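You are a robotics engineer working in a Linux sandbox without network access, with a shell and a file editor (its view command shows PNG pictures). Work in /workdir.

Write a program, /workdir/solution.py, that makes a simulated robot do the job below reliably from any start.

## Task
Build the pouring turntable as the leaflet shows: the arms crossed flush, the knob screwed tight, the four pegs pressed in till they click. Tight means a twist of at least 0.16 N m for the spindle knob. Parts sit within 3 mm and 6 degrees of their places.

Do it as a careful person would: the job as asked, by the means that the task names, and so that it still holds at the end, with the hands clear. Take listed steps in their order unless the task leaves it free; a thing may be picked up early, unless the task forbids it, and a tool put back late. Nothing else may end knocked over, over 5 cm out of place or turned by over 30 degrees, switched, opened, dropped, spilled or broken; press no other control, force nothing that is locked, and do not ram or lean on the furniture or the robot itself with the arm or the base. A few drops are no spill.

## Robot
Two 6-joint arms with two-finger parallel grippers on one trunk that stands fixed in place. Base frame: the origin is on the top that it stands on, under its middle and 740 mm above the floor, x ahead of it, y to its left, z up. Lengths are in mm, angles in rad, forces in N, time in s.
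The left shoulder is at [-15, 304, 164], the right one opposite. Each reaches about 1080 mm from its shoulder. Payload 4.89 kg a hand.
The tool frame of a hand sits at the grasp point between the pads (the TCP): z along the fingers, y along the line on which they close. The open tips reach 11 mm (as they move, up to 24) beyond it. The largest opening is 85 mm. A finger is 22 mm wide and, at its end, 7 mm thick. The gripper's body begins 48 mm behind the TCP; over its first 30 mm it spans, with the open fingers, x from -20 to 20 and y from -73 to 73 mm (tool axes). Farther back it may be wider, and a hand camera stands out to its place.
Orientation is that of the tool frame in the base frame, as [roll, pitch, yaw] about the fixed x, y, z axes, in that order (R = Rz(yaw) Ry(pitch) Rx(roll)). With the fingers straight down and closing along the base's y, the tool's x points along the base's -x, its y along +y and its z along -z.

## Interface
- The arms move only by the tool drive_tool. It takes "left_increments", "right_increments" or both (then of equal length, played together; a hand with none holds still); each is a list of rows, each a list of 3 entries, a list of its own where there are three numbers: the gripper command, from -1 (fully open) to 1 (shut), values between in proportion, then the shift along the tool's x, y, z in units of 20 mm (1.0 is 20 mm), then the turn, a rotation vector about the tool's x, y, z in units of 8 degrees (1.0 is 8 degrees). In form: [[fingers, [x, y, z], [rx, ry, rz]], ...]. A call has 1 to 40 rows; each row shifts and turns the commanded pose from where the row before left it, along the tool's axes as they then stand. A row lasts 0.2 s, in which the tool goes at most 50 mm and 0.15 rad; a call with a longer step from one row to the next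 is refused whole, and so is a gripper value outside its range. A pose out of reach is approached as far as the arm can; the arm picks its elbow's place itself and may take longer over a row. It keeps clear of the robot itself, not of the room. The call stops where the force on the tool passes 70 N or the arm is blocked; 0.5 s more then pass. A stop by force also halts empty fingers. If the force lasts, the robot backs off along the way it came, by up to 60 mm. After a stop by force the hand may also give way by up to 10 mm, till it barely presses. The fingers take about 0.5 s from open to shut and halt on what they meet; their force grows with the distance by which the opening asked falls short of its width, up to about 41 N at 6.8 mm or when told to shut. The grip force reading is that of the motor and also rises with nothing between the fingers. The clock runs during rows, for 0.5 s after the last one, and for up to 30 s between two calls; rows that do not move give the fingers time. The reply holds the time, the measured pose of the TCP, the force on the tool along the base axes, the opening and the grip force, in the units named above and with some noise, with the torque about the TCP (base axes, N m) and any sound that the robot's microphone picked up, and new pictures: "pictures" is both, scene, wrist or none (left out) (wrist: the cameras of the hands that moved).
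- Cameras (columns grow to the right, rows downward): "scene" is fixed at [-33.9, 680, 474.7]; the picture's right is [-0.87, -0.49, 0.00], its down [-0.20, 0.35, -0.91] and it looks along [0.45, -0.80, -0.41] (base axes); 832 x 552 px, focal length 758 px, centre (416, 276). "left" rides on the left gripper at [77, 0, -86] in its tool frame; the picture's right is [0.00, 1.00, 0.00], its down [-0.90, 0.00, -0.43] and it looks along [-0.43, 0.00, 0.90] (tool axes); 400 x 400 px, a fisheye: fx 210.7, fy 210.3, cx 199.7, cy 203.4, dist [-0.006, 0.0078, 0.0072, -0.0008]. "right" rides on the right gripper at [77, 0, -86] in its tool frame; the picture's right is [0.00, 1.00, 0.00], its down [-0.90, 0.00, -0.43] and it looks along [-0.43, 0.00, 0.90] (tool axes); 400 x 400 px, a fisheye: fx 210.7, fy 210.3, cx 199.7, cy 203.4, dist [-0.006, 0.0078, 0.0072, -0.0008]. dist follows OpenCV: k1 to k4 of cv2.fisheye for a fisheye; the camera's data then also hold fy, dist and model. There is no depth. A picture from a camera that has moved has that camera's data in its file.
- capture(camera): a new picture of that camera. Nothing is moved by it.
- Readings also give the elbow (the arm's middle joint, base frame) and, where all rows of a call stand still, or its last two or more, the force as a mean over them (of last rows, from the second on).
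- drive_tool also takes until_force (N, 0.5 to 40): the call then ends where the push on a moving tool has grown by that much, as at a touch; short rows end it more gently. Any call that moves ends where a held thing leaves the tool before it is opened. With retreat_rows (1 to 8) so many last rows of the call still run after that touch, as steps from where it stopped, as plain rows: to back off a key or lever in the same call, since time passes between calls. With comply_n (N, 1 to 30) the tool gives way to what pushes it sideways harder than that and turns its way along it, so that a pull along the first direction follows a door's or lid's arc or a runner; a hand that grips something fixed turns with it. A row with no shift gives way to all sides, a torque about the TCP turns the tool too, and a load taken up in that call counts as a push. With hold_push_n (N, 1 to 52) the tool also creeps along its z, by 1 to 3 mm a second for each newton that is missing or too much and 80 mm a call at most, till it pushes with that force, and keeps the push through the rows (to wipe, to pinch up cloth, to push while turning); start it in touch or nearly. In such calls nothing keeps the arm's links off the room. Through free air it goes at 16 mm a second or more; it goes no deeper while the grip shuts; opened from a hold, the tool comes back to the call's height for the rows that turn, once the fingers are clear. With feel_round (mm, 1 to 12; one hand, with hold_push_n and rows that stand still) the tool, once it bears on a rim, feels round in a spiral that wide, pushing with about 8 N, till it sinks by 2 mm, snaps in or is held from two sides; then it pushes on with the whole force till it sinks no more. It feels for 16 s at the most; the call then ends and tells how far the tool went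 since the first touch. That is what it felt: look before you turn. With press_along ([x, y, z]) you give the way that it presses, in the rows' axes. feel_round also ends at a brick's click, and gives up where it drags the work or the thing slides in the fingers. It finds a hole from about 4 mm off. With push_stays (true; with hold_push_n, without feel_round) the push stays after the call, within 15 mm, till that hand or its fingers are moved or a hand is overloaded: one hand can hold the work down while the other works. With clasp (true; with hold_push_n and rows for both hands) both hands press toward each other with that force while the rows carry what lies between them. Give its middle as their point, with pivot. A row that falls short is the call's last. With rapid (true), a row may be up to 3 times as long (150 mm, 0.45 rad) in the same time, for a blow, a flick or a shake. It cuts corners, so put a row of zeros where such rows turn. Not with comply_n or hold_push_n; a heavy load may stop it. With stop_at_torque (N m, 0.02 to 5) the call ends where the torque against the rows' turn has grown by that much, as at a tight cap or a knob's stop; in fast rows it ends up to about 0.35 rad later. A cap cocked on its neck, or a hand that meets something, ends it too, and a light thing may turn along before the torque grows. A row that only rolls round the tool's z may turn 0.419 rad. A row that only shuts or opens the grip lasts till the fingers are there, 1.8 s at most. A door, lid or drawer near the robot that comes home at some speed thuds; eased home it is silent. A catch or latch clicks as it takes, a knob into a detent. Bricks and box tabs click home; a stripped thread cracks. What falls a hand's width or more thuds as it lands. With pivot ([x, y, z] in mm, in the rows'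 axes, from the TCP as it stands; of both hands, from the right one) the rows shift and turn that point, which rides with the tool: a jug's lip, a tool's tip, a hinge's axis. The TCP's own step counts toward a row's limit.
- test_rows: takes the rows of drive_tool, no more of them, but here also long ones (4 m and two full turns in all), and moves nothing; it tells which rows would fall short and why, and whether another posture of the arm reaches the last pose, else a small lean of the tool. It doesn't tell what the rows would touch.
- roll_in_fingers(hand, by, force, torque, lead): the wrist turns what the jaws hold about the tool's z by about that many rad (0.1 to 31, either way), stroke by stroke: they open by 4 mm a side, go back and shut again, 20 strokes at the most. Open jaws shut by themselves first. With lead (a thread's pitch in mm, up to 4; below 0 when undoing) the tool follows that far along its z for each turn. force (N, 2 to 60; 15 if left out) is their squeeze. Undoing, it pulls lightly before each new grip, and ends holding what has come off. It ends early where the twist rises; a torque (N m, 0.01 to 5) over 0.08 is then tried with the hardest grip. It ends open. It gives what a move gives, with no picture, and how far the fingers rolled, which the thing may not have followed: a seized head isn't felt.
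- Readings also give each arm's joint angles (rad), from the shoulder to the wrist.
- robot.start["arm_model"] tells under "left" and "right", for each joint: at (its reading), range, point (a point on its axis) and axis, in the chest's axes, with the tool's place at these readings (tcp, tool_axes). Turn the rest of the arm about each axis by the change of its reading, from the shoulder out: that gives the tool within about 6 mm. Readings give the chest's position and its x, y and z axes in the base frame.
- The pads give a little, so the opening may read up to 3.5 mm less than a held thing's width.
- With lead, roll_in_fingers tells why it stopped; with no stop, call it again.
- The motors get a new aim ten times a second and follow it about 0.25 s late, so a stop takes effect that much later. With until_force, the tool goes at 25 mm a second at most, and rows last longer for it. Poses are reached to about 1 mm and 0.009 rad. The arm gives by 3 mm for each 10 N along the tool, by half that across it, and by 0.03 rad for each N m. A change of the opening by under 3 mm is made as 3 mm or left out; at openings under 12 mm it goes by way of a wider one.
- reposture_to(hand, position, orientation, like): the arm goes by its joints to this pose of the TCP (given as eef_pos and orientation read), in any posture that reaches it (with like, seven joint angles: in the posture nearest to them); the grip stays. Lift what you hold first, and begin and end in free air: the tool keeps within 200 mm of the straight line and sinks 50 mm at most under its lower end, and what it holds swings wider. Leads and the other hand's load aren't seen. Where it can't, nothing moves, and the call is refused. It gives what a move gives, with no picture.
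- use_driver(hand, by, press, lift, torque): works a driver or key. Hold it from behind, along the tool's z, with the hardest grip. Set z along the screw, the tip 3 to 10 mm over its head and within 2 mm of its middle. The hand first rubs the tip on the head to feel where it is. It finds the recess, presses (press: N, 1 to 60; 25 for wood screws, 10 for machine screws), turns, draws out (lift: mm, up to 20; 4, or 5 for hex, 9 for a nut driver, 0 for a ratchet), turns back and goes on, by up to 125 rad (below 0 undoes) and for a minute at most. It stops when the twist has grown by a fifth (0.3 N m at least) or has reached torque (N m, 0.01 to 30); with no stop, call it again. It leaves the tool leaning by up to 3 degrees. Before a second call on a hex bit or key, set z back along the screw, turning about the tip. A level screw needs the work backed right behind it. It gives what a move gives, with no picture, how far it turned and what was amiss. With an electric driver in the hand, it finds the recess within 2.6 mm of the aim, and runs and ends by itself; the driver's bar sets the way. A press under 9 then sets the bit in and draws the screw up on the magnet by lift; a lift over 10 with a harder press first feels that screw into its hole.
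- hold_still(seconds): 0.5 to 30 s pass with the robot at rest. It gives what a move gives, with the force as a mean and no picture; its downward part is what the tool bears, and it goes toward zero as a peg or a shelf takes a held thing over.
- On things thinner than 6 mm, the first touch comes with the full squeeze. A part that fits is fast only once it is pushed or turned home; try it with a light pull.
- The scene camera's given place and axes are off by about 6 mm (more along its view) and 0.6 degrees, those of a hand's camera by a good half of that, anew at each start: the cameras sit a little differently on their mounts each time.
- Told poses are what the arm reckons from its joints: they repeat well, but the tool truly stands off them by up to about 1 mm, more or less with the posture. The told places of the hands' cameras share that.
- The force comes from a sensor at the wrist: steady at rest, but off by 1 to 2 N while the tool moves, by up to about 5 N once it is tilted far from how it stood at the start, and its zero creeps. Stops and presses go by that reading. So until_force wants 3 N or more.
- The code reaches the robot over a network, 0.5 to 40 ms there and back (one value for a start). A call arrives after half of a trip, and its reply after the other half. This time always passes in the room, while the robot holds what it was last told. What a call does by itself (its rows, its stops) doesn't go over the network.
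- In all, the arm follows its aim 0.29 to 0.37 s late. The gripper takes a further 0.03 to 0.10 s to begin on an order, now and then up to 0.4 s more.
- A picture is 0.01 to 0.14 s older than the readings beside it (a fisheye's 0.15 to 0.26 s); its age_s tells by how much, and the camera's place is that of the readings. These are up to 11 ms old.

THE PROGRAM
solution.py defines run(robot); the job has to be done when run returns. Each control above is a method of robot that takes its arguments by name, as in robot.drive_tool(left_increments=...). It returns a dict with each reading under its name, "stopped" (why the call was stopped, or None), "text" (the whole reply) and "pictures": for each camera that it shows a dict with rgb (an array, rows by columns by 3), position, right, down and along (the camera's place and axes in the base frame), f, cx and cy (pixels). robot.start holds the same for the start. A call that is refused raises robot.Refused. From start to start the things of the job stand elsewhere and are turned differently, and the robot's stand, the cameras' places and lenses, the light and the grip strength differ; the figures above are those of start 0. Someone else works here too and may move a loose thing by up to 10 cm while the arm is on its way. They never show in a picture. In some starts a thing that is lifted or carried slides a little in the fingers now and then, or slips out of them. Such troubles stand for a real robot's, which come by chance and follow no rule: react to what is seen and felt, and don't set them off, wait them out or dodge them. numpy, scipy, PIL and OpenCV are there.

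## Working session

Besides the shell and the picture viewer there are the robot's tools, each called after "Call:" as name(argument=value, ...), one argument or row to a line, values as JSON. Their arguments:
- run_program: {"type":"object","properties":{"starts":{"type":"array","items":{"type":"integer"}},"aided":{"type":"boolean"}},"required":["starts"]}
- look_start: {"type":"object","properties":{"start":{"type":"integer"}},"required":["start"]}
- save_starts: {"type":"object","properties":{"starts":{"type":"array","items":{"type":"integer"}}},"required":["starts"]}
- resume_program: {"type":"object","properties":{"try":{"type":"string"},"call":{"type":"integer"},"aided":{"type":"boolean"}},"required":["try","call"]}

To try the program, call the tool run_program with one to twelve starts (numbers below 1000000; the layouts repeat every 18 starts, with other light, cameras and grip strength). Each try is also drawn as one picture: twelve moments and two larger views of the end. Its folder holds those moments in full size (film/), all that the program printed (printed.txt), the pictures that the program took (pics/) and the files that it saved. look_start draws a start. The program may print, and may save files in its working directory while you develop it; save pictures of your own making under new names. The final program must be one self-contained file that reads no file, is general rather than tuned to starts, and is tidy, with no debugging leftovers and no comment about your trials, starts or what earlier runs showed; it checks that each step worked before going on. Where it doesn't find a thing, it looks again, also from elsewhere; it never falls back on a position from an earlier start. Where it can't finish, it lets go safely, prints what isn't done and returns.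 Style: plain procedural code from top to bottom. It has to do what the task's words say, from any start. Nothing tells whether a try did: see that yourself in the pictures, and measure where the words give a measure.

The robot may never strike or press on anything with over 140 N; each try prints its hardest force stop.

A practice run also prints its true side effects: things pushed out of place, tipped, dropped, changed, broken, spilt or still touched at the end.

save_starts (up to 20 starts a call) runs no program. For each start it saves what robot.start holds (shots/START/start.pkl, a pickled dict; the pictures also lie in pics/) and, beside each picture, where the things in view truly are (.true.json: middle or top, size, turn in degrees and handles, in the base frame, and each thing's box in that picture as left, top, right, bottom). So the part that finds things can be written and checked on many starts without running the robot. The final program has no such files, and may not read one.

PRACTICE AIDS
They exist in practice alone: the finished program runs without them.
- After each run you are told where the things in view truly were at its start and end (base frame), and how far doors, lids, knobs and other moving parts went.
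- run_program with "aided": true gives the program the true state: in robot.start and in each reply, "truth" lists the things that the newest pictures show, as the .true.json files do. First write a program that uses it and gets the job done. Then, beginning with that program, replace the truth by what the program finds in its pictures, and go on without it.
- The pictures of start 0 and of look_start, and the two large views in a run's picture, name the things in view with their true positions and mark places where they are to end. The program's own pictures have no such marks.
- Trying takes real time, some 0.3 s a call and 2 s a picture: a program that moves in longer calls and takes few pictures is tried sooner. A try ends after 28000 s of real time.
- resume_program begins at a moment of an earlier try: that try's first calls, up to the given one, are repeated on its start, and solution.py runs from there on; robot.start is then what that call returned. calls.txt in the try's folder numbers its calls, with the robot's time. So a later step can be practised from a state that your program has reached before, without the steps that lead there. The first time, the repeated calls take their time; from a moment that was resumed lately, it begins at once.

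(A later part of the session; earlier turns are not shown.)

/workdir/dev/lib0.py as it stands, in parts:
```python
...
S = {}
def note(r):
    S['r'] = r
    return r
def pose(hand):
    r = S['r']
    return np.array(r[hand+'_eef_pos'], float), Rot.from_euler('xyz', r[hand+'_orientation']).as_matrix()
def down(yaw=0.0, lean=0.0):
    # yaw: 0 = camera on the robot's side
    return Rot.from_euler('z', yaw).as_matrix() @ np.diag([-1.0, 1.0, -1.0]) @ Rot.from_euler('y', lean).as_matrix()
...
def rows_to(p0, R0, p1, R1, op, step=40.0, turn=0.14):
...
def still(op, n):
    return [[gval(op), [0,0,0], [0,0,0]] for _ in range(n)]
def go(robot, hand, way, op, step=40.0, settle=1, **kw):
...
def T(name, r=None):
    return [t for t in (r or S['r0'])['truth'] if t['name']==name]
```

```bash
cd /workdir/runs/003_start0; ls . pics; cut -c1-300 printed.txt | head -90; cat calls.txt | cut -c1-200
```

```text
.:
calls.txt
film
film.png
pics
printed.txt
solution.py

pics:
000_left.json
000_left.png
000_right.json
000_right.png
000_scene.json
000_scene.png
001_left.json
001_left.png
001_scene.json
001_scene.png
002_left.json
002_left.png
004_left.json
004_left.png
006_left.json
006_left.png
007_left.json
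007_left.png
008_left.json
008_left.png
010_left.json
010_left.png
011_left.json
011_left.png
012_left.json
012_left.png
012_scene.json
012_scene.png
013_left.json
013_left.png
014_left.json
014_left.png
014_scene.json
014_scene.png
015_left.json
015_left.png
015_scene.json
015_scene.png
016_left.json
016_left.png
016_scene.json
016_scene.png
017_left.json
017_left.png
017_scene.json
017_scene.png
018_left.json
018_left.png
018_scene.json
018_scene.png
019_left.json
019_left.png
[{'name': 'spindle foot', 'centre': [331.0, -23.0, 49.0], 'size': [170.0, 170.0, 98.0], 'yaw': -2.0, 'tilt': 0, 'foot_top_z': [0.0, 98.0]}, {'name': 'ball bearing', 'centre': [194.0, -270.0, 10.0], 'size': [32.0, 32.0, 12.0], 'yaw': 89.0, 'tilt': 0, 'foot_top_z': [4.0, 16.0]}, {'name': 'hub disc', '
left to [330.   0. 280.] err [ 0.3 -0.1  0.4] [0.0006 0.     0.0016] F [0.2, 0.0, 0.1] gap 85.0 t 1.7
clock: 1.7
left_eef_pos: [330.3, -0.1, 280.4]
left_orientation: [3.141, 0.0, -3.14]
left_force: [0.2, 0.0, 0.1]
left_torque: [0.02, 0.05, -0.01]
left_finger_gap: 85.0
left_finger_force: 0.1
left_joint angles: [0.728, -0.012, 0.0, 1.754, 1.742, 1.571, 0.73]
left_elbow: [51.0, 418.1, 589.1]
right_eef_pos: [295.1, -770.0, 312.4]
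right_orientation: [-3.142, -0.002, 3.14]
right_force: [-0.1, 0.5, 0.1]
right_torque: [-0.07, -0.02, 0.0]
right_finger_gap: 85.0
right_finger_force: 0.0
right_joint angles: [-1.302, -0.216, 0.0, 1.85, 1.634, 1.573, -1.3]
right_elbow: [41.9, -329.8, 579.0]
left joints allow a turn about the tool's z of: [3.665, -2.269]
chest position: [0.1, 0.1, 164.0]
chest axes: [[1.0, 0.0, 0.0], [0.0, 1.0, 0.0], [0.0, 0.0, 1.0]]
dict_keys(['stopped', 'text', 'clock', 'left_eef_pos', 'left_orientation', 'left_force', 'left_torque', 'left_finger_gap', 'left_finger_force', 'left_joint angles', 'left_elbow', 'right_eef_pos', 'right_orientation', 'right_force', 'right_torque', 'right_finger_gap', 'right_finger_force', 'right_joi
left to [400.   0. 200.] err [-0.4 -0.5  0. ] [-0.0013  0.001   0.0007] F [-0.9, -1.1, 0.2] gap 85.0 t 3.6
left to [330.   0. 250.] err [ 0.   0.3 -0.5] [ 0.0016 -0.003  -0.0036] F [0.5, 0.4, -0.4] gap 85.0 t 5.5
left to [331. -23. 130.] err [-0.4  0.  -0.4] [ 0.0006  0.002  -0.0036] F [0.9, 0.3, 0.2] gap 85.0 t 7.4
left to [331. -23. 105.] err [0.4 0.  0.2] [-0.0016  0.005   0.0056] F [0.0, 0.7, -0.2] gap 85.0 t 8.5
left to [301. -23. 100.] err [ 0.3 -0.3 -0.1] [-0.0003 -0.001  -0.0019] F [-1.2, -1.0, -0.5] gap 85.0 t 10.8
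left to [320. 227. 180.] err [-1.3 -0.4  0.1] [-0.0036 -0.005   0.0036] F [0.2, -0.3, 0.0] gap 85.0 t 14.3
left to [320. 227.  70.] err [ 0.3  0.6 -0.1] [ 0.0056 -0.     -0.0056] F [0.5, -0.1, 0.3] gap 85.0 t 15.8
left to [320. 227.  70.] err [ 0.6  0.  -0.5] [-0.002  -0.0006  0.0032] F [-0.3, 0.3, 0.1] gap 85.0 t 19.1
left to [ 280. -310.  200.] err [ 4.1 64.2  0.4] [ 0.002   0.0016 -0.0038] F [0.5, 0.6, 0.1] gap 85.0 t 23.1
left to [ 280. -310.  120.] err [ 2.7 36.7 45.7] [ 0.002   0.0016 -0.0038] F [0.1, 0.3, 0.0] gap 85.0 t 24.3
left to [ 194. -270.   70.] err [85.8 -4.  92.7] [ 0.      0.0016 -0.0038] F [0.7, -0.2, 0.0] gap 85.0 t 25.1
[1.079, 0.599, 0.0, 1.257, 1.854, 1.569, -0.496]
left to [ 198. -370.   70.] err [81.9 96.  92.7] [ 0.      0.0016 -0.0038] F [0.2, 0.0, 0.2] gap 85.0 t 26.1
[1.079, 0.599, 0.0, 1.257, 1.854, 1.569, -0.496]
left to [ 269. -272.   70.] err [ 9.4 -1.4 79.7] [ 0.      0.0016 -0.0038] F [0.3, 0.0, 0.0] gap 85.0 t 27.0
[1.08, 0.606, 0.0, 1.279, 1.883, 1.569, -0.494]
left to [ 278. -372.   70.] err [ 0.5 98.5 79.8] [ 0.      0.0016 -0.0038] F [0.6, 0.4, 0.3] gap 85.0 t 27.9
[1.08, 0.606, 0.0, 1.279, 1.883, 1.569, -0.494]
left to [ 345. -253.   70.] err [-0.4  0.8 -0.1] [-0.      0.0036  0.0052] F [0.3, 0.0, -0.1] gap 85.0 t 29.4
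[0.984, 0.688, 0.0, 1.361, 2.047, 1.569, -0.579]
clock: 29.4
left_eef_pos: [344.6, -252.2, 69.9]
left_orientation: [-3.138, 0.0, 1.576]
left_force: [0.3, 0.0, -0.1]
left_torque: [0.02, 0.02, 0.01]
left_finger_gap: 85.0
left_finger_force: 0.0
left_joint angles: [0.984, 0.688, 0.0, 1.361, 2.047, 1.569, -0.579]
left_elbow: [203.0, 191.0, 491.8]
right_eef_pos: [295.2, -770.1, 312.4]
right_orientation: [-3.142, -0.002, 3.14]
right_force: [-0.2, 0.3, -0.2]
right_torque: [-0.04, -0.04, 0.0]
right_finger_gap: 85.0
right_finger_force: 0.0
right_joint angles: [-1.302, -0.216, 0.0, 1.85, 1.634, 1.573, -1.3]
right_elbow: [43.2, -330.1, 579.0]
left joints allow a turn about the tool's z of: [2.443, -3.491]
chest position: [0.1, 0.1, 164.0]
chest axes: [[1.0, 0.0, 0.0], [0.0, 1.0, 0.0], [0.0, 0.0, 1.0]]
dict_keys(['stopped', 'text', 'taken', 'truth', 'pictures']) taken
{'stopped': None, 'text': 'left hand would fall short: row 1 (row 1: the arm would meet the other arm; short by 140.0 mm and 1.117 rad; no clear posture reaches the last pose from here)', 'left hand would fall short': 'row 1 (row 1: the arm would meet the other arm; short by 140.0 mm and 1.117 rad; 
1 1.7 s drive_tool
2 3.6 s drive_tool
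3 5.5 s drive_tool
4 7.4 s drive_tool
5 8.5 s drive_tool
6 10.8 s drive_tool
7 14.3 s drive_tool
8 15.8 s drive_tool
9 19.1 s drive_tool
10 23.1 s drive_tool
11 24.3 s drive_tool
12 25.1 s drive_tool
13 26.1 s drive_tool
14 27.0 s drive_tool
15 27.9 s drive_tool
16 29.4 s drive_tool
17 29.4 s capture
18 29.5 s test_rows
```

```bash
cd /workdir; cat > dev/mont.py <<'EOF'
import sys,cv2,numpy as np
# mont.py out scale cols files...
out,sc,cols=sys.argv[1],float(sys.argv[2]),int(sys.argv[3])
ims=[]
for f in sys.argv[4:]:
    crop=None
    if '@' in f:
        f,c=f.split('@'); crop=[int(x) for x in c.split(',')]
    im=cv2.imread(f)
    if crop: im=im[crop[1]:crop[3],crop[0]:crop[2]]
    im=cv2.resize(im,None,fx=sc,fy=sc,interpolation=cv2.INTER_CUBIC if sc>1 else cv2.INTER_AREA)
    cv2.putText(im,f.split('/')[-1][:-4],(5,15),0,0.5,(0,255,0),1)
    ims.append(im)
h=max(i.shape[0] for i in ims); w=max(i.shape[1] for i in ims)
ims=[cv2.copyMakeBorder(i,0,h-i.shape[0],0,w-i.shape[1],0) for i in ims]
while len(ims)%cols: ims.append(np.zeros_like(ims[0]))
cv2.imwrite(out,np.vstack([np.hstack(ims[i:i+cols]) for i in range(0,len(ims),cols)]))
EOF
P=runs/003_start0/pics; python3 dev/mont.py pics/a.png 1.5 3 $P/002_left.png $P/006_left.png $P/007_left.png $P/008_left.png $P/010_left.png $P/011_left.png;  python3 dev/mont.py pics/b.png 1.0 2 $P/016_left.png $P/016_scene.png $P/018_left.png $P/018_scene.png
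```

```text
(no output)
```

View /workdir/pics/a.png

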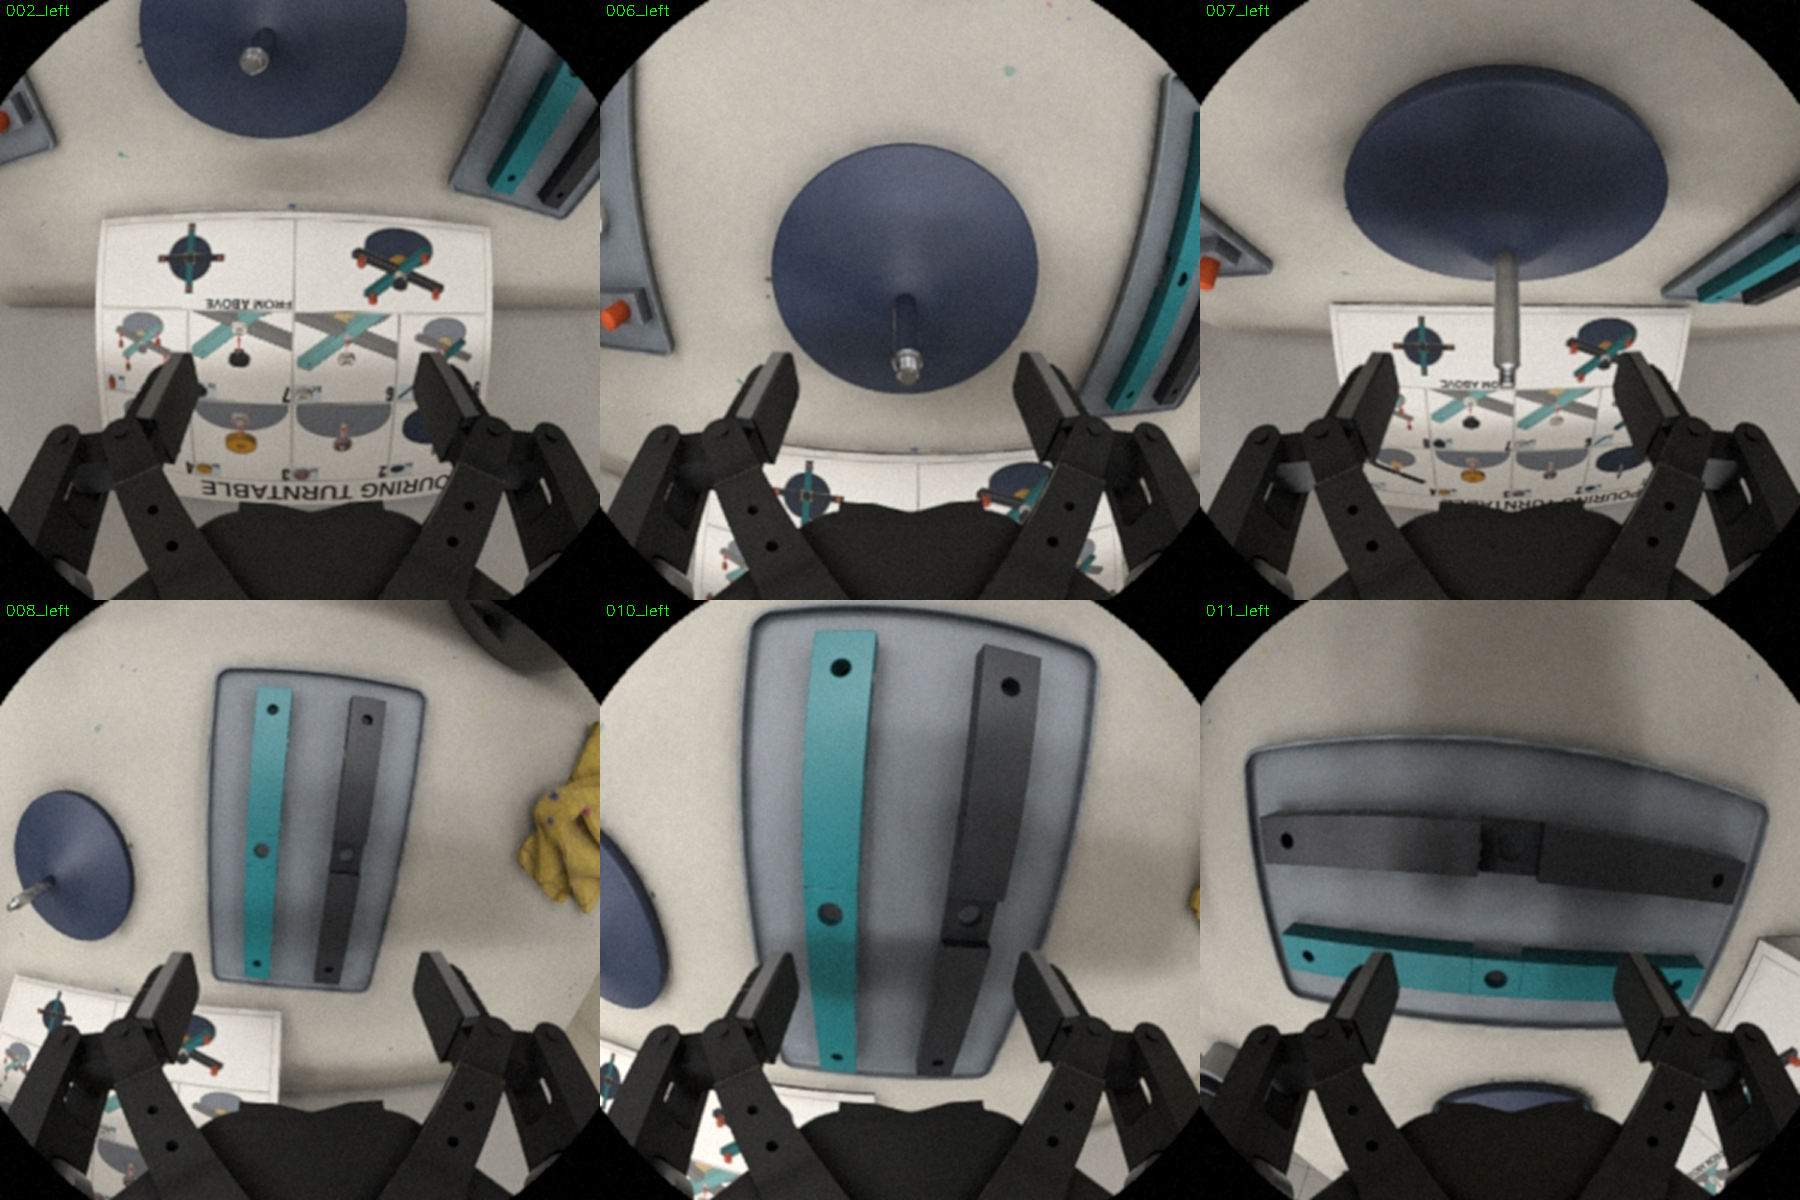

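View /workdir/pics/b.png

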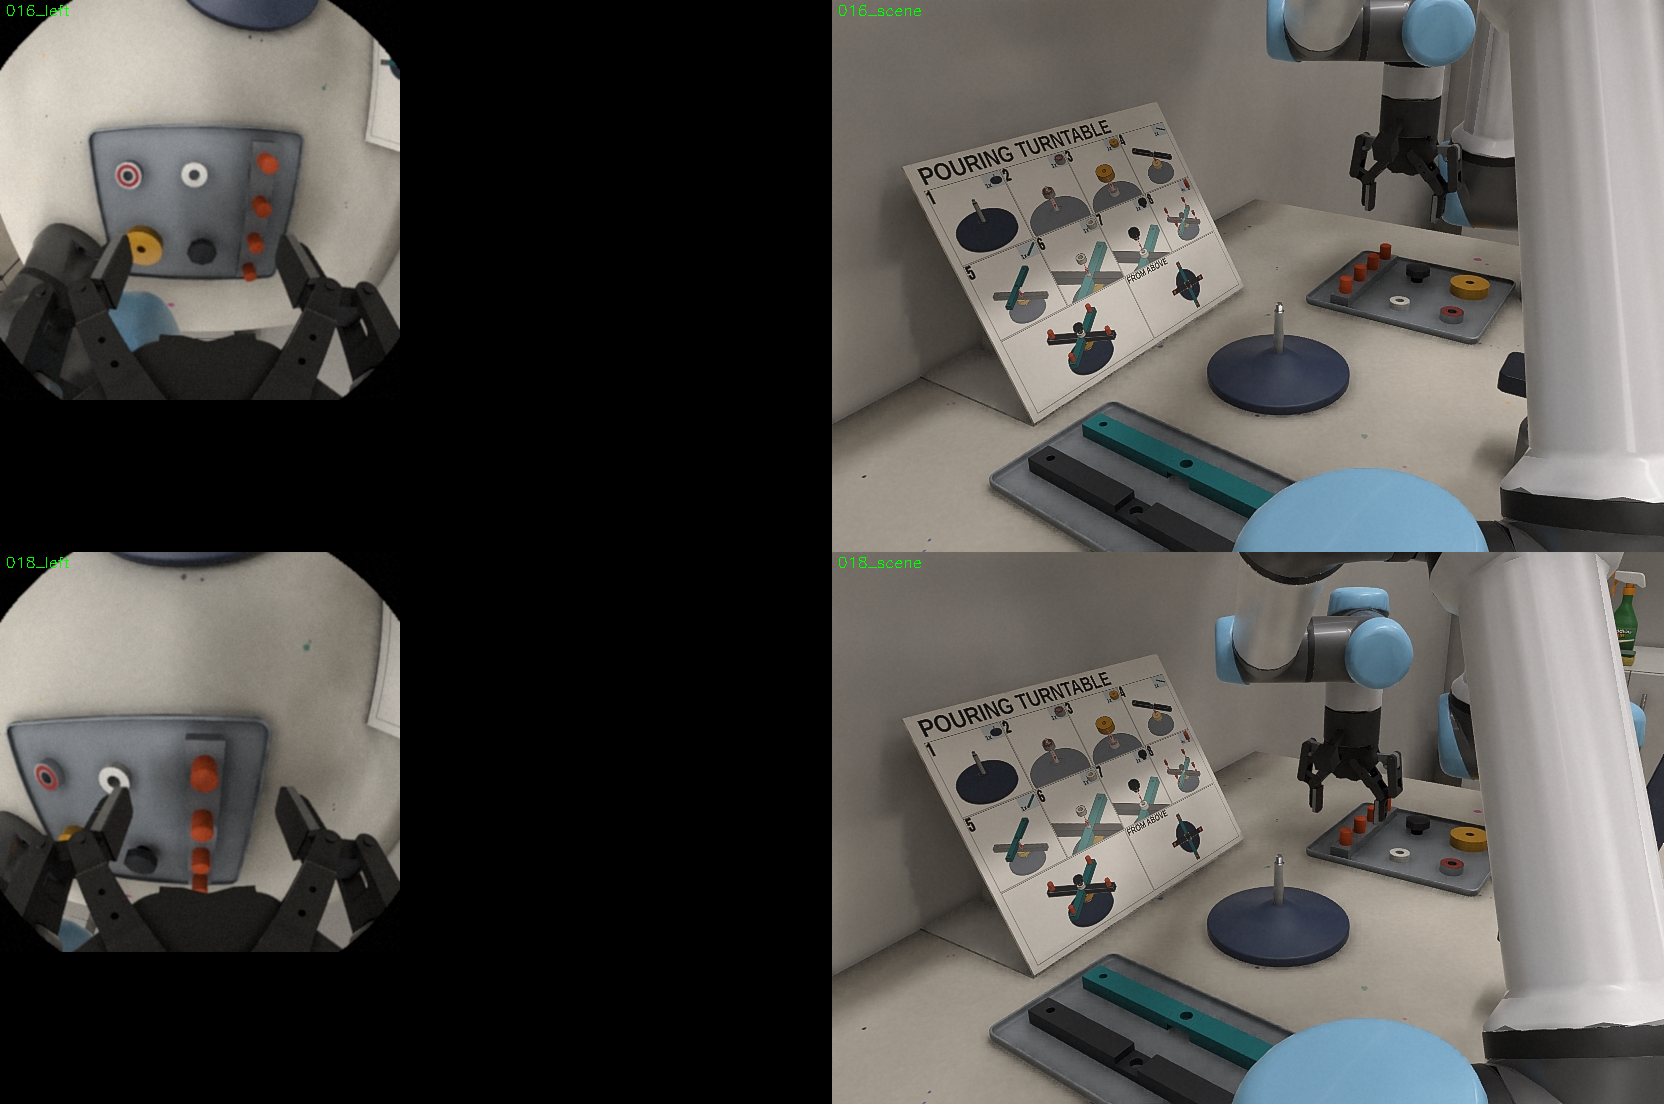

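```bash
cd /workdir; cat > dev/vis.py <<'EOF'
import numpy as np, cv2, json
def load(f):
    c=json.load(open(f[:-4]+'.json'))
    for k in ('position','right','down','along','dist'):
        if k in c: c[k]=np.array(c[k],float)
    c['rgb']=cv2.imread(f)[:,:,::-1].copy()
    return c
def proj(c,P):
    d=np.asarray(P,float)-c['position']
    x,y,z=d@c['right'],d@c['down'],d@c['along']
    if 'dist' not in c: return np.stack([c['cx']+c['f']*x/z,c['cy']+c['f']*y/z],-1)
    r=np.hypot(x,y)+1e-9; t=np.arctan2(r,z); k=c['dist']
    td=t*(1+k[0]*t**2+k[1]*t**4+k[2]*t**6+k[3]*t**8)
    return np.stack([c['cx']+c['f']*td*x/r,c['cy']+c['fy']*td*y/r],-1)
def plane(c,o,u,v,hw,hh,res):
    a=np.arange(-hw,hw+1e-6,res); b=np.arange(-hh,hh+1e-6,res)
    P=np.array(o,float)+a[None,:,None]*np.array(u,float)+b[:,None,None]*np.array(v,float)
    uv=proj(c,P).astype(np.float32)
    return cv2.remap(c['rgb'],uv[...,0],uv[...,1],cv2.INTER_CUBIC)
def grid(im,hw,hh,res,step=10,o=(0,0),sg=(1,1)):
    im=im.copy()
    for a in np.arange(-(hw//step)*step,hw+1,step):
        x=int(round((a+hw)/res)); cv2.line(im,(x,0),(x,8),(0,255,0)); cv2.putText(im,str(int(o[0]+sg[0]*a)),(x-8,20),0,0.35,(0,255,0))
    for b in np.arange(-(hh//step)*step,hh+1,step):
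        y=int(round((b+hh)/res)); cv2.line(im,(0,y),(8,y),(0,255,0)); cv2.putText(im,str(int(o[1]+sg[1]*b)),(10,y+3),0,0.35,(0,255,0))
    return im
def save(f,im): cv2.imwrite(f,im[:,:,::-1])
EOF
python3 -c "
import sys; sys.path.insert(0,'dev')
from vis import *
P='runs/003_start0/pics/'
c=load(P+'007_left.png')
a=grid(plane(c,[331,-23,50],[0,-1,0],[0,0,-1],100,60,0.2),100,60,0.2,o=(0,50),sg=(1,-1))
c=load(P+'018_scene.png')
d=np.array([331,-23,0])-c['position']; d[2]=0; d/=np.linalg.norm(d)
b=grid(plane(c,[331,-23,50],[d[1],-d[0],0],[0,0,-1],100,60,0.2),100,60,0.2,o=(0,50),sg=(1,-1))
save('pics/a.png',np.vstack([a,b]))
c=load(P+'010_left.png')
a=grid(plane(c,[320,227,20],[1,0,0],[0,-1,0],150,80,0.25),150,80,0.25,o=(320,227),sg=(1,-1))
c=load(P+'011_left.png')
b=grid(plane(c,[320,227,20],[1,0,0],[0,-1,0],150,80,0.25),150,80,0.25,o=(320,227),sg=(1,-1))
save('pics/b.png',np.vstack([a,b]))
"

```

```text
(no output)
```

View /workdir/pics/a.png

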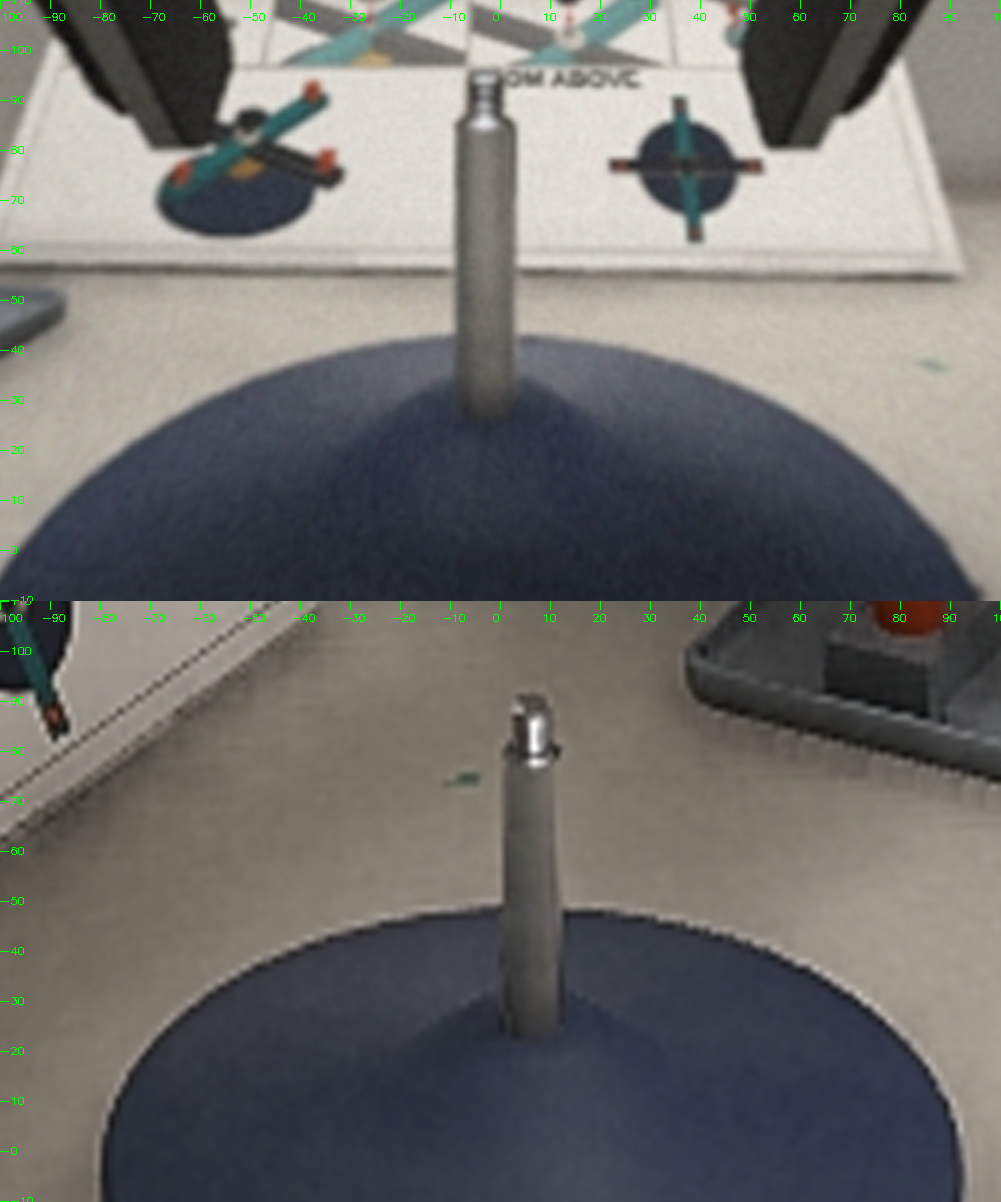

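View /workdir/pics/b.png

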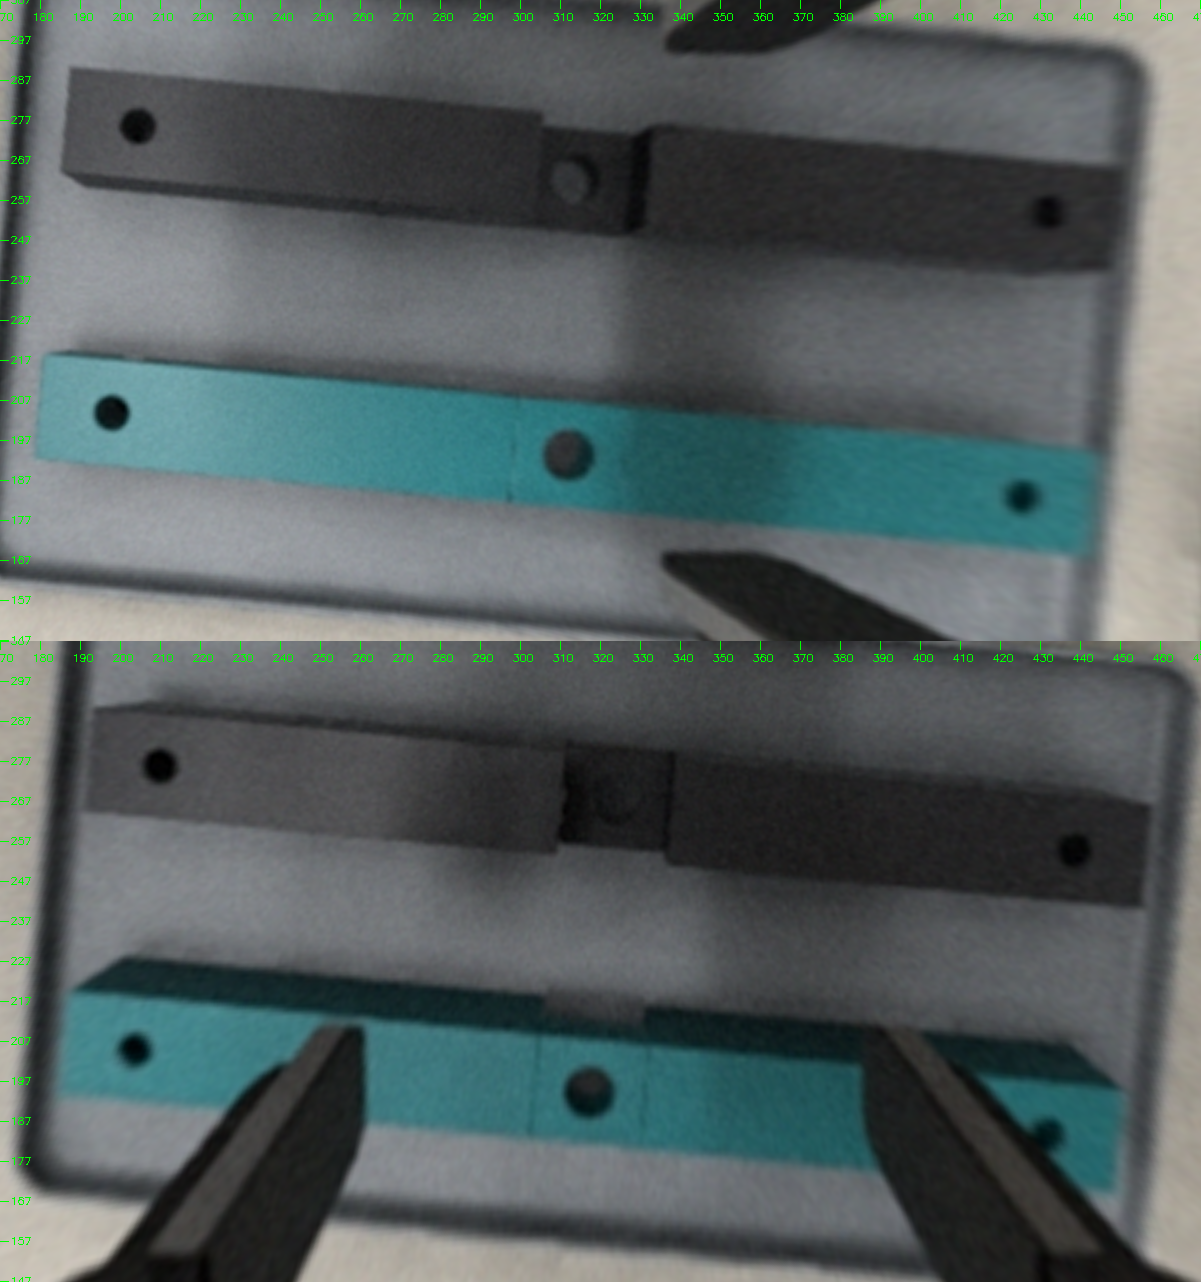

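```bash
cd /workdir; python3 -c "
import json
for i in range(18):
    c=json.load(open(f'shots/{i}/pics/000_scene.json')); l=json.load(open(f'shots/{i}/pics/000_left.json')); print(i,c['position'],c['f'],l['f'],l['fy'],l['cx'],l['cy'],l['dist'])
"; python3 dev/mont.py pics/a.png 0.9 4 shots/{1,3,4,5,10,13,15,17}/pics/000_right.png
```

```text
0 [-33.9, 680.0, 474.7] 758.3 210.7 210.3 199.7 203.4 [-0.006, 0.0078, 0.0072, -0.0008]
1 [-66.6, 780.5, 505.6] 758.3 210.7 210.3 199.7 203.4 [-0.006, 0.0078, 0.0072, -0.0008]
2 [34.6, 822.2, 387.3] 695.0 210.7 210.3 199.7 203.4 [-0.006, 0.0078, 0.0072, -0.0008]
3 [89.1, 683.4, 637.8] 666.3 210.7 210.3 199.7 203.4 [-0.006, 0.0078, 0.0072, -0.0008]
4 [29.6, -754.0, 540.8] 693.2 210.7 210.3 199.7 203.4 [-0.006, 0.0078, 0.0072, -0.0008]
5 [-10.1, -832.2, 392.8] 733.5 210.7 210.3 199.7 203.4 [-0.006, 0.0078, 0.0072, -0.0008]
6 [4.4, -834.3, 325.8] 758.3 210.7 210.3 199.7 203.4 [-0.006, 0.0078, 0.0072, -0.0008]
7 [-79.0, 748.5, 428.8] 758.3 210.7 210.3 199.7 203.4 [-0.006, 0.0078, 0.0072, -0.0008]
8 [75.5, 854.2, 387.0] 690.0 210.7 210.3 199.7 203.4 [-0.006, 0.0078, 0.0072, -0.0008]
9 [39.1, 754.4, 393.5] 758.3 210.7 210.3 199.7 203.4 [-0.006, 0.0078, 0.0072, -0.0008]
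10 [-230.9, -1560.5, 575.2] 758.3 210.7 210.3 199.7 203.4 [-0.006, 0.0078, 0.0072, -0.0008]
11 [-274.0, -1516.9, 822.2] 758.3 210.7 210.3 199.7 203.4 [-0.006, 0.0078, 0.0072, -0.0008]
12 [-11.1, -833.1, 421.1] 721.3 210.7 210.3 199.7 203.4 [-0.006, 0.0078, 0.0072, -0.0008]
13 [-167.0, -1073.7, 653.5] 758.3 210.7 210.3 199.7 203.4 [-0.006, 0.0078, 0.0072, -0.0008]
14 [80.6, -823.9, 390.9] 742.9 210.7 210.3 199.7 203.4 [-0.006, 0.0078, 0.0072, -0.0008]
15 [81.2, 825.8, 388.8] 713.3 210.7 210.3 199.7 203.4 [-0.006, 0.0078, 0.0072, -0.0008]
16 [6.7, 738.1, 536.8] 628.5 210.7 210.3 199.7 203.4 [-0.006, 0.0078, 0.0072, -0.0008]
17 [-86.8, 743.9, 492.8] 758.3 210.7 210.3 199.7 203.4 [-0.006, 0.0078, 0.0072, -0.0008]
```

View /workdir/pics/a.png

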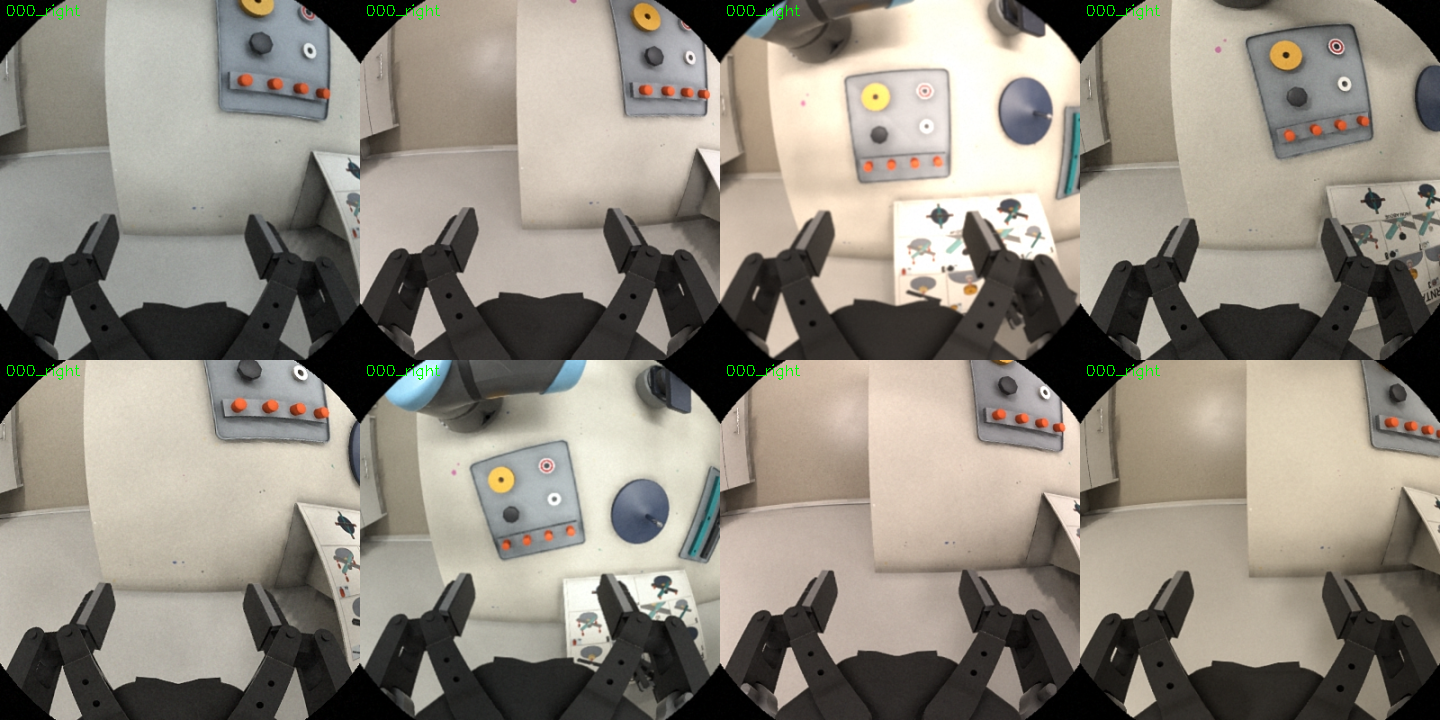

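```bash
cd /workdir; cat > dev/e2.py <<'EOF'
def park(robot,h1=-2.7,rad=430):
    p,R=pose('right'); base=np.array([60,-420.])
    h0=S['r']['right_joint angles'][0]
    way=[]
    n=int(abs(h1-h0)/0.3)+1
    for h in np.linspace(h0,h1,n+1)[1:]:
        xy=base+rad*np.array([np.cos(h),np.sin(h)])+134*np.array([-np.sin(h),np.cos(h)])
        way.append(([xy[0],xy[1],300],down(h-h0)))
    return go(robot,'right',way,85,step=48,pictures='both')
def run(robot):
    note(robot.start); S['r0']=robot.start
    p,R = pose('left')
    r=go(robot,'left',[([330,0,280],down())],85)
    r=park(robot); print(r['right_joint angles'],r['right_elbow'])
    # persistence
    for d in [0,0,0.3,0.3,0.3,0.3,-0.3,-0.3,-0.3,-0.3,0,0,2,-2,10,-10]:
        r=note(robot.drive_tool(left_increments=[[-1,[d/20,0,0],[0,0,0]]]+still(85,1)))
        print(d,r['left_eef_pos'],r['left_orientation'],r['left_force'])
    r=note(robot.hold_still(seconds=2)); print(r['left_eef_pos'],r['left_orientation'],r['left_force'])
    r=go(robot,'left',[([280,-200,200],down(-np.pi/2)),([280,-310,200],down(-np.pi/2))],85,pictures='both')
    r=go(robot,'left',[([280,-310,120],down(-np.pi/2))],85,pictures='wrist')
    for n in ['ball bearing','hub disc','nylon collar','spindle knob','canvas peg']:
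        c=np.array(T(n)[0]['centre'])
        r=go(robot,'left',[([c[0],c[1],70],down(-np.pi/2))],85,pictures='wrist')
        print(r['left_joint angles'])
    r=go(robot,'left',[([280,-310,120],down(-np.pi/2))],85)
    for xy in [(198,-370),(170,-370),(150,-330),(150,-250),(198,-420),(342,-403),(400,-450),(342,-480),(250,-470)]:
        ok=[]
        for yaw in range(-180,1,30):
            p,R=pose('left')
            t=robot.test_rows(left_increments=rows_to(p,R,[xy[0],xy[1],120],down(np.radians(yaw)),85,step=400,turn=3)+[[-1,[0,0,95/20],[0,0,0]]])
            ok.append(yaw if 'would fall short' not in t['text'] else t['text'][35:75])
        print(xy,ok)
EOF
cat dev/lib0.py dev/e2.py > solution.py
```

```text
(no output)
```

Call:
run_program(
  starts=[6],
  aided=true,
)

```text
start 6: the program ran to its end; ended at 40 s after 90 calls; force stops 0; side effects: none; picture: runs/004_start6/film.png
truly, at the start (base frame, mm): spindle foot middle [284.0, 13.0, 49.0], turned -23.0 degrees; ball bearing middle [231.0, -241.0, 10.0], turned 103.0 degrees; hub disc middle [259.0, -337.0, 12.0], turned 103.0 degrees; nylon collar middle [304.0, -224.0, 9.0], turned 103.0 degrees; black arm middle [274.0, 274.0, 12.0], turned -178.0 degrees; teal arm middle [277.0, 205.0, 12.0], turned -178.0 degrees; spindle knob middle [336.0, -319.0, 17.0], turned 103.0 degrees; canvas peg middle [373.0, -188.0, 24.0], turned 103.0 degrees; canvas peg middle [384.0, -237.0, 24.0], turned 103.0 degrees; canvas peg middle [395.0, -285.0, 24.0], turned 103.0 degrees; canvas peg middle [407.0, -334.0, 24.0], turned 103.0 degrees; turntable leaflet middle [586.0, 46.0, 133.0], turned -90.0 degrees; turntable parts tray middle [317.0, -278.0, 9.0], turned -77.0 degrees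; turntable arms tray middle [275.0, 239.0, 6.0], turned -88.0 degrees
truly, at the end (base frame, mm): spindle foot middle [284.0, 13.0, 49.0], turned -23.0 degrees; ball bearing middle [231.0, -241.0, 10.0], turned 103.0 degrees; hub disc middle [259.0, -337.0, 12.0], turned 103.0 degrees; nylon collar middle [304.0, -224.0, 9.0], turned 103.0 degrees; teal arm middle [277.0, 205.0, 12.0], turned -178.0 degrees; spindle knob middle [345.0, -266.0, 17.0], turned 106.0 degrees; canvas peg middle [373.0, -188.0, 24.0], turned 103.0 degrees; canvas peg middle [384.0, -237.0, 24.0], turned 103.0 degrees; canvas peg middle [395.0, -285.0, 24.0], turned 103.0 degrees; canvas peg middle [407.0, -334.0, 24.0], turned 103.0 degrees; turntable parts tray middle [317.0, -278.0, 9.0], turned -77.0 degrees; turntable leaflet middle [586.0, 46.0, 133.0], turned -90.0 degrees
rm would meet the other a', '2 (row 1: the arm would meet the other a', '2 (row 1: the arm would meet the other a', '2 (row 1: the arm would meet the other a', '2 (row 1: the arm would meet the other a']
(170, -370) ['2 (row 1: the arm would meet the other a', '2 (row 1: the arm would meet the other a', '2 (row 1: the arm would meet the other a', '2 (row 1: the arm would meet the other a', '2 (row 1: the arm would meet the other a', '2 (row 1: the arm would meet the other a', '2 (row 1: the arm would meet the other a']
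(150, -330) ['2 (row 1: the arm would meet the other a', '2 (row 1: the arm would meet the other a', '2 (row 1: the arm would meet the other a', '2 (row 1: the arm would meet the other a', '2 (row 1: the arm would meet the other a', '2 (row 1: the arm would meet the other a', '2 (row 1: the arm would meet the other a']
(150, -250) ['2 (row 1: the arm would meet the other a', '2 (row 1: the arm would meet the other a', '2 (row 1: the arm would meet the other a', '2 (row 1: the arm would meet the other a', '2 (row 1: the arm would meet the other a', '2 (row 1: the arm would meet the other a', '2 (row 1: the arm would meet the other a']
(198, -420) ['2 (row 1: the arm would meet the other a', '2 (row 1: the arm would meet the other a', '2 (row 1: the arm would meet the other a', '2 (row 1: the arm would meet the other a', '2 (row 1: the arm would meet the other a', '2 (row 1: the arm would meet the other a', '2 (row 1: the arm would meet the other a']
(342, -403) [-180, -150, -120, -90, -60, -30, 0]
(400, -450) ['2 (row 1: joint 3 at its end (1 is at th', '2 (row 1: joint 3 at its end (1 is at th', '2 (row 1: joint 3 at its end (1 is at th', '2 (row 1: joint 3 at its end (1 is at th', '2 (row 1: joint 3 at its end (1 is at th', '2 (row 1: joint 3 at its end (1 is at th', '2 (row 1: joint 3 at its end (1 is at th']
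(342, -480) ['2 (row 1: the arm would meet the other a', '2 (row 1: the arm would meet the other a', '2 (row 1: the arm would meet the other a', '2 (row 1: the arm would meet the other a', '2 (row 1: the arm would meet the other a', '2 (row 1: the arm would meet the other a', '2 (row 1: the arm would meet the other a']
(250, -470) ['2 (row 1: the arm would meet the other a', '2 (row 1: the arm would meet the other a', '2 (row 1: the arm would meet the other a', '2 (row 1: the arm would meet the other a', '2 (row 1: the arm would meet the other a', '2 (row 1: the arm would meet the other a', '2 (row 1: the arm would meet the other a']
```

```bash
cd /workdir/runs/004_start6; ls pics | grep png | tr '\n' ' '; cut -c1-170 printed.txt | head -36; cd /workdir;  P=runs/004_start6/pics; python3 dev/mont.py pics/a.png 1.2 4 $P/00[1-9]_right.png $P/0[2]*_left.png
```

```text
000_left.png 000_right.png 000_scene.png 002_right.png 002_scene.png 023_left.png 023_scene.png 024_left.png 025_left.png 026_left.png 027_left.png 028_left.png 030_left.png left to [330.   0. 280.] err [-0.2 -0.1 -0.4] [ 0.0004 -0.002   0.0016] F [0.3, -0.7, -0.1] gap 85.1 t 2.3
STOPPED stopped in row 7 (right hand): the arm was blocked (hand on something outside); the commanded pose is now the measured one
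right to [-271.5 -724.9  300. ] err [708.1 225.6   5.6] [0.0077 0.0043 2.1484] F [0.4, -0.4, 0.0] gap 85.1 t 4.9
[-0.56, -0.309, 0.0, 1.932, 1.618, 1.574, -0.351] [-45.0, -346.0, 569.0]
0 [330.0, -0.1, 279.5] [-3.142, 0.0, -3.14] [0.3, -0.6, 0.4]
0 [330.0, -0.1, 279.5] [-3.142, 0.0, -3.14] [-0.1, -0.6, 0.1]
0.3 [330.0, -0.1, 279.5] [-3.142, 0.0, -3.14] [0.3, -0.5, 0.3]
0.3 [330.0, -0.1, 279.5] [-3.142, 0.0, -3.14] [0.3, -0.6, 0.2]
0.3 [328.9, 0.2, 279.5] [-3.142, 0.0, -3.14] [0.2, -0.4, 0.0]
0.3 [328.9, 0.2, 279.5] [-3.142, 0.0, -3.14] [0.3, -0.7, 0.2]
-0.3 [328.9, 0.2, 279.5] [-3.142, 0.0, -3.14] [0.6, -0.3, 0.1]
-0.3 [329.7, -0.2, 279.2] [-3.142, 0.0, -3.14] [0.0, -0.7, 0.3]
-0.3 [329.6, -0.2, 279.3] [-3.142, 0.0, -3.14] [0.0, -1.0, 0.5]
-0.3 [329.6, -0.2, 279.3] [-3.142, 0.0, -3.14] [0.1, -0.5, 0.5]
0 [329.6, -0.2, 279.3] [-3.142, 0.0, -3.14] [0.0, -0.8, 0.3]
0 [329.6, -0.2, 279.3] [-3.142, 0.0, -3.14] [0.4, -0.6, 0.6]
2 [328.2, -0.6, 279.5] [-3.142, 0.0, -3.14] [0.1, -0.6, 0.1]
-2 [330.0, -0.4, 279.3] [-3.142, 0.0, -3.14] [0.1, -0.9, 0.0]
10 [320.2, -0.2, 279.2] [-3.142, 0.0, -3.14] [0.3, -0.3, -0.1]
-10 [329.9, -0.4, 279.3] [-3.142, 0.0, -3.14] [0.3, -0.3, 0.2]
[329.9, -0.4, 279.3] [-3.142, 0.0, -3.14] [0.3, -0.1, -0.1]
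left to [ 280. -310.  200.] err [0.7 0.1 1.4] [-0.004   0.0006 -0.0018] F [0.3, -0.5, 0.5] gap 85.1 t 29.4
left to [ 280. -310.  120.] err [-0.1  0.4 52.2] [-0.004   0.0006 -0.0018] F [-0.3, -0.2, 1.2] gap 85.1 t 31.4
left to [ 231. -241.   70.] err [ 48.9 -68.6 102.2] [-0.004   0.0006 -0.0018] F [-0.3, -0.2, 0.8] gap 85.1 t 32.2
[1.101, 0.675, 0.0, 1.105, 1.784, 1.569, -0.471]
left to [ 259. -337.   70.] err [ 20.9  27.4 102.2] [-0.004   0.0006 -0.0018] F [-0.2, -0.2, 0.7] gap 85.1 t 33.1
[1.101, 0.675, 0.0, 1.105, 1.784, 1.569, -0.471]
left to [ 304. -224.   70.] err [-22.2 -80.4  95.4] [-0.004   0.0006 -0.0018] F [0.3, -0.8, 0.7] gap 85.1 t 34.0
[1.096, 0.668, 0.0, 1.134, 1.806, 1.569, -0.476]
left to [ 336. -319.   70.] err [-0.8  0.6 -0.1] [ 0.005  -0.0016 -0.0018] F [0.3, -0.8, 0.7] gap 85.1 t 35.5
[1.044, 0.824, 0.0, 1.115, 1.936, 1.576, -0.527]
left to [ 373. -188.   70.] err [0.1 0.1 0.1] [ 0.004  -0.0036 -0.0018] F [-0.1, -1.0, 0.3] gap 85.1 t 37.1
[0.901, 0.592, 0.0, 1.529, 2.119, 1.576, -0.672]
left to [ 280. -310.  120.] err [12.2 16.  -6.3] [-0.002  -0.0006  0.0072] F [0.7, -0.3, -0.1] gap 85.1 t 38.8
(198, -370) ['2 (row 1: the arm would meet the other a', '2 (row 1: the arm would meet the other a', '2 (row 1: the arm would meet the other a', '2 (row 1: the arm would 
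(170, -370) ['2 (row 1: the arm would meet the other a', '2 (row 1: the arm would meet the other a', '2 (row 1: the arm would meet the other a', '2 (row 1: the arm would 
```

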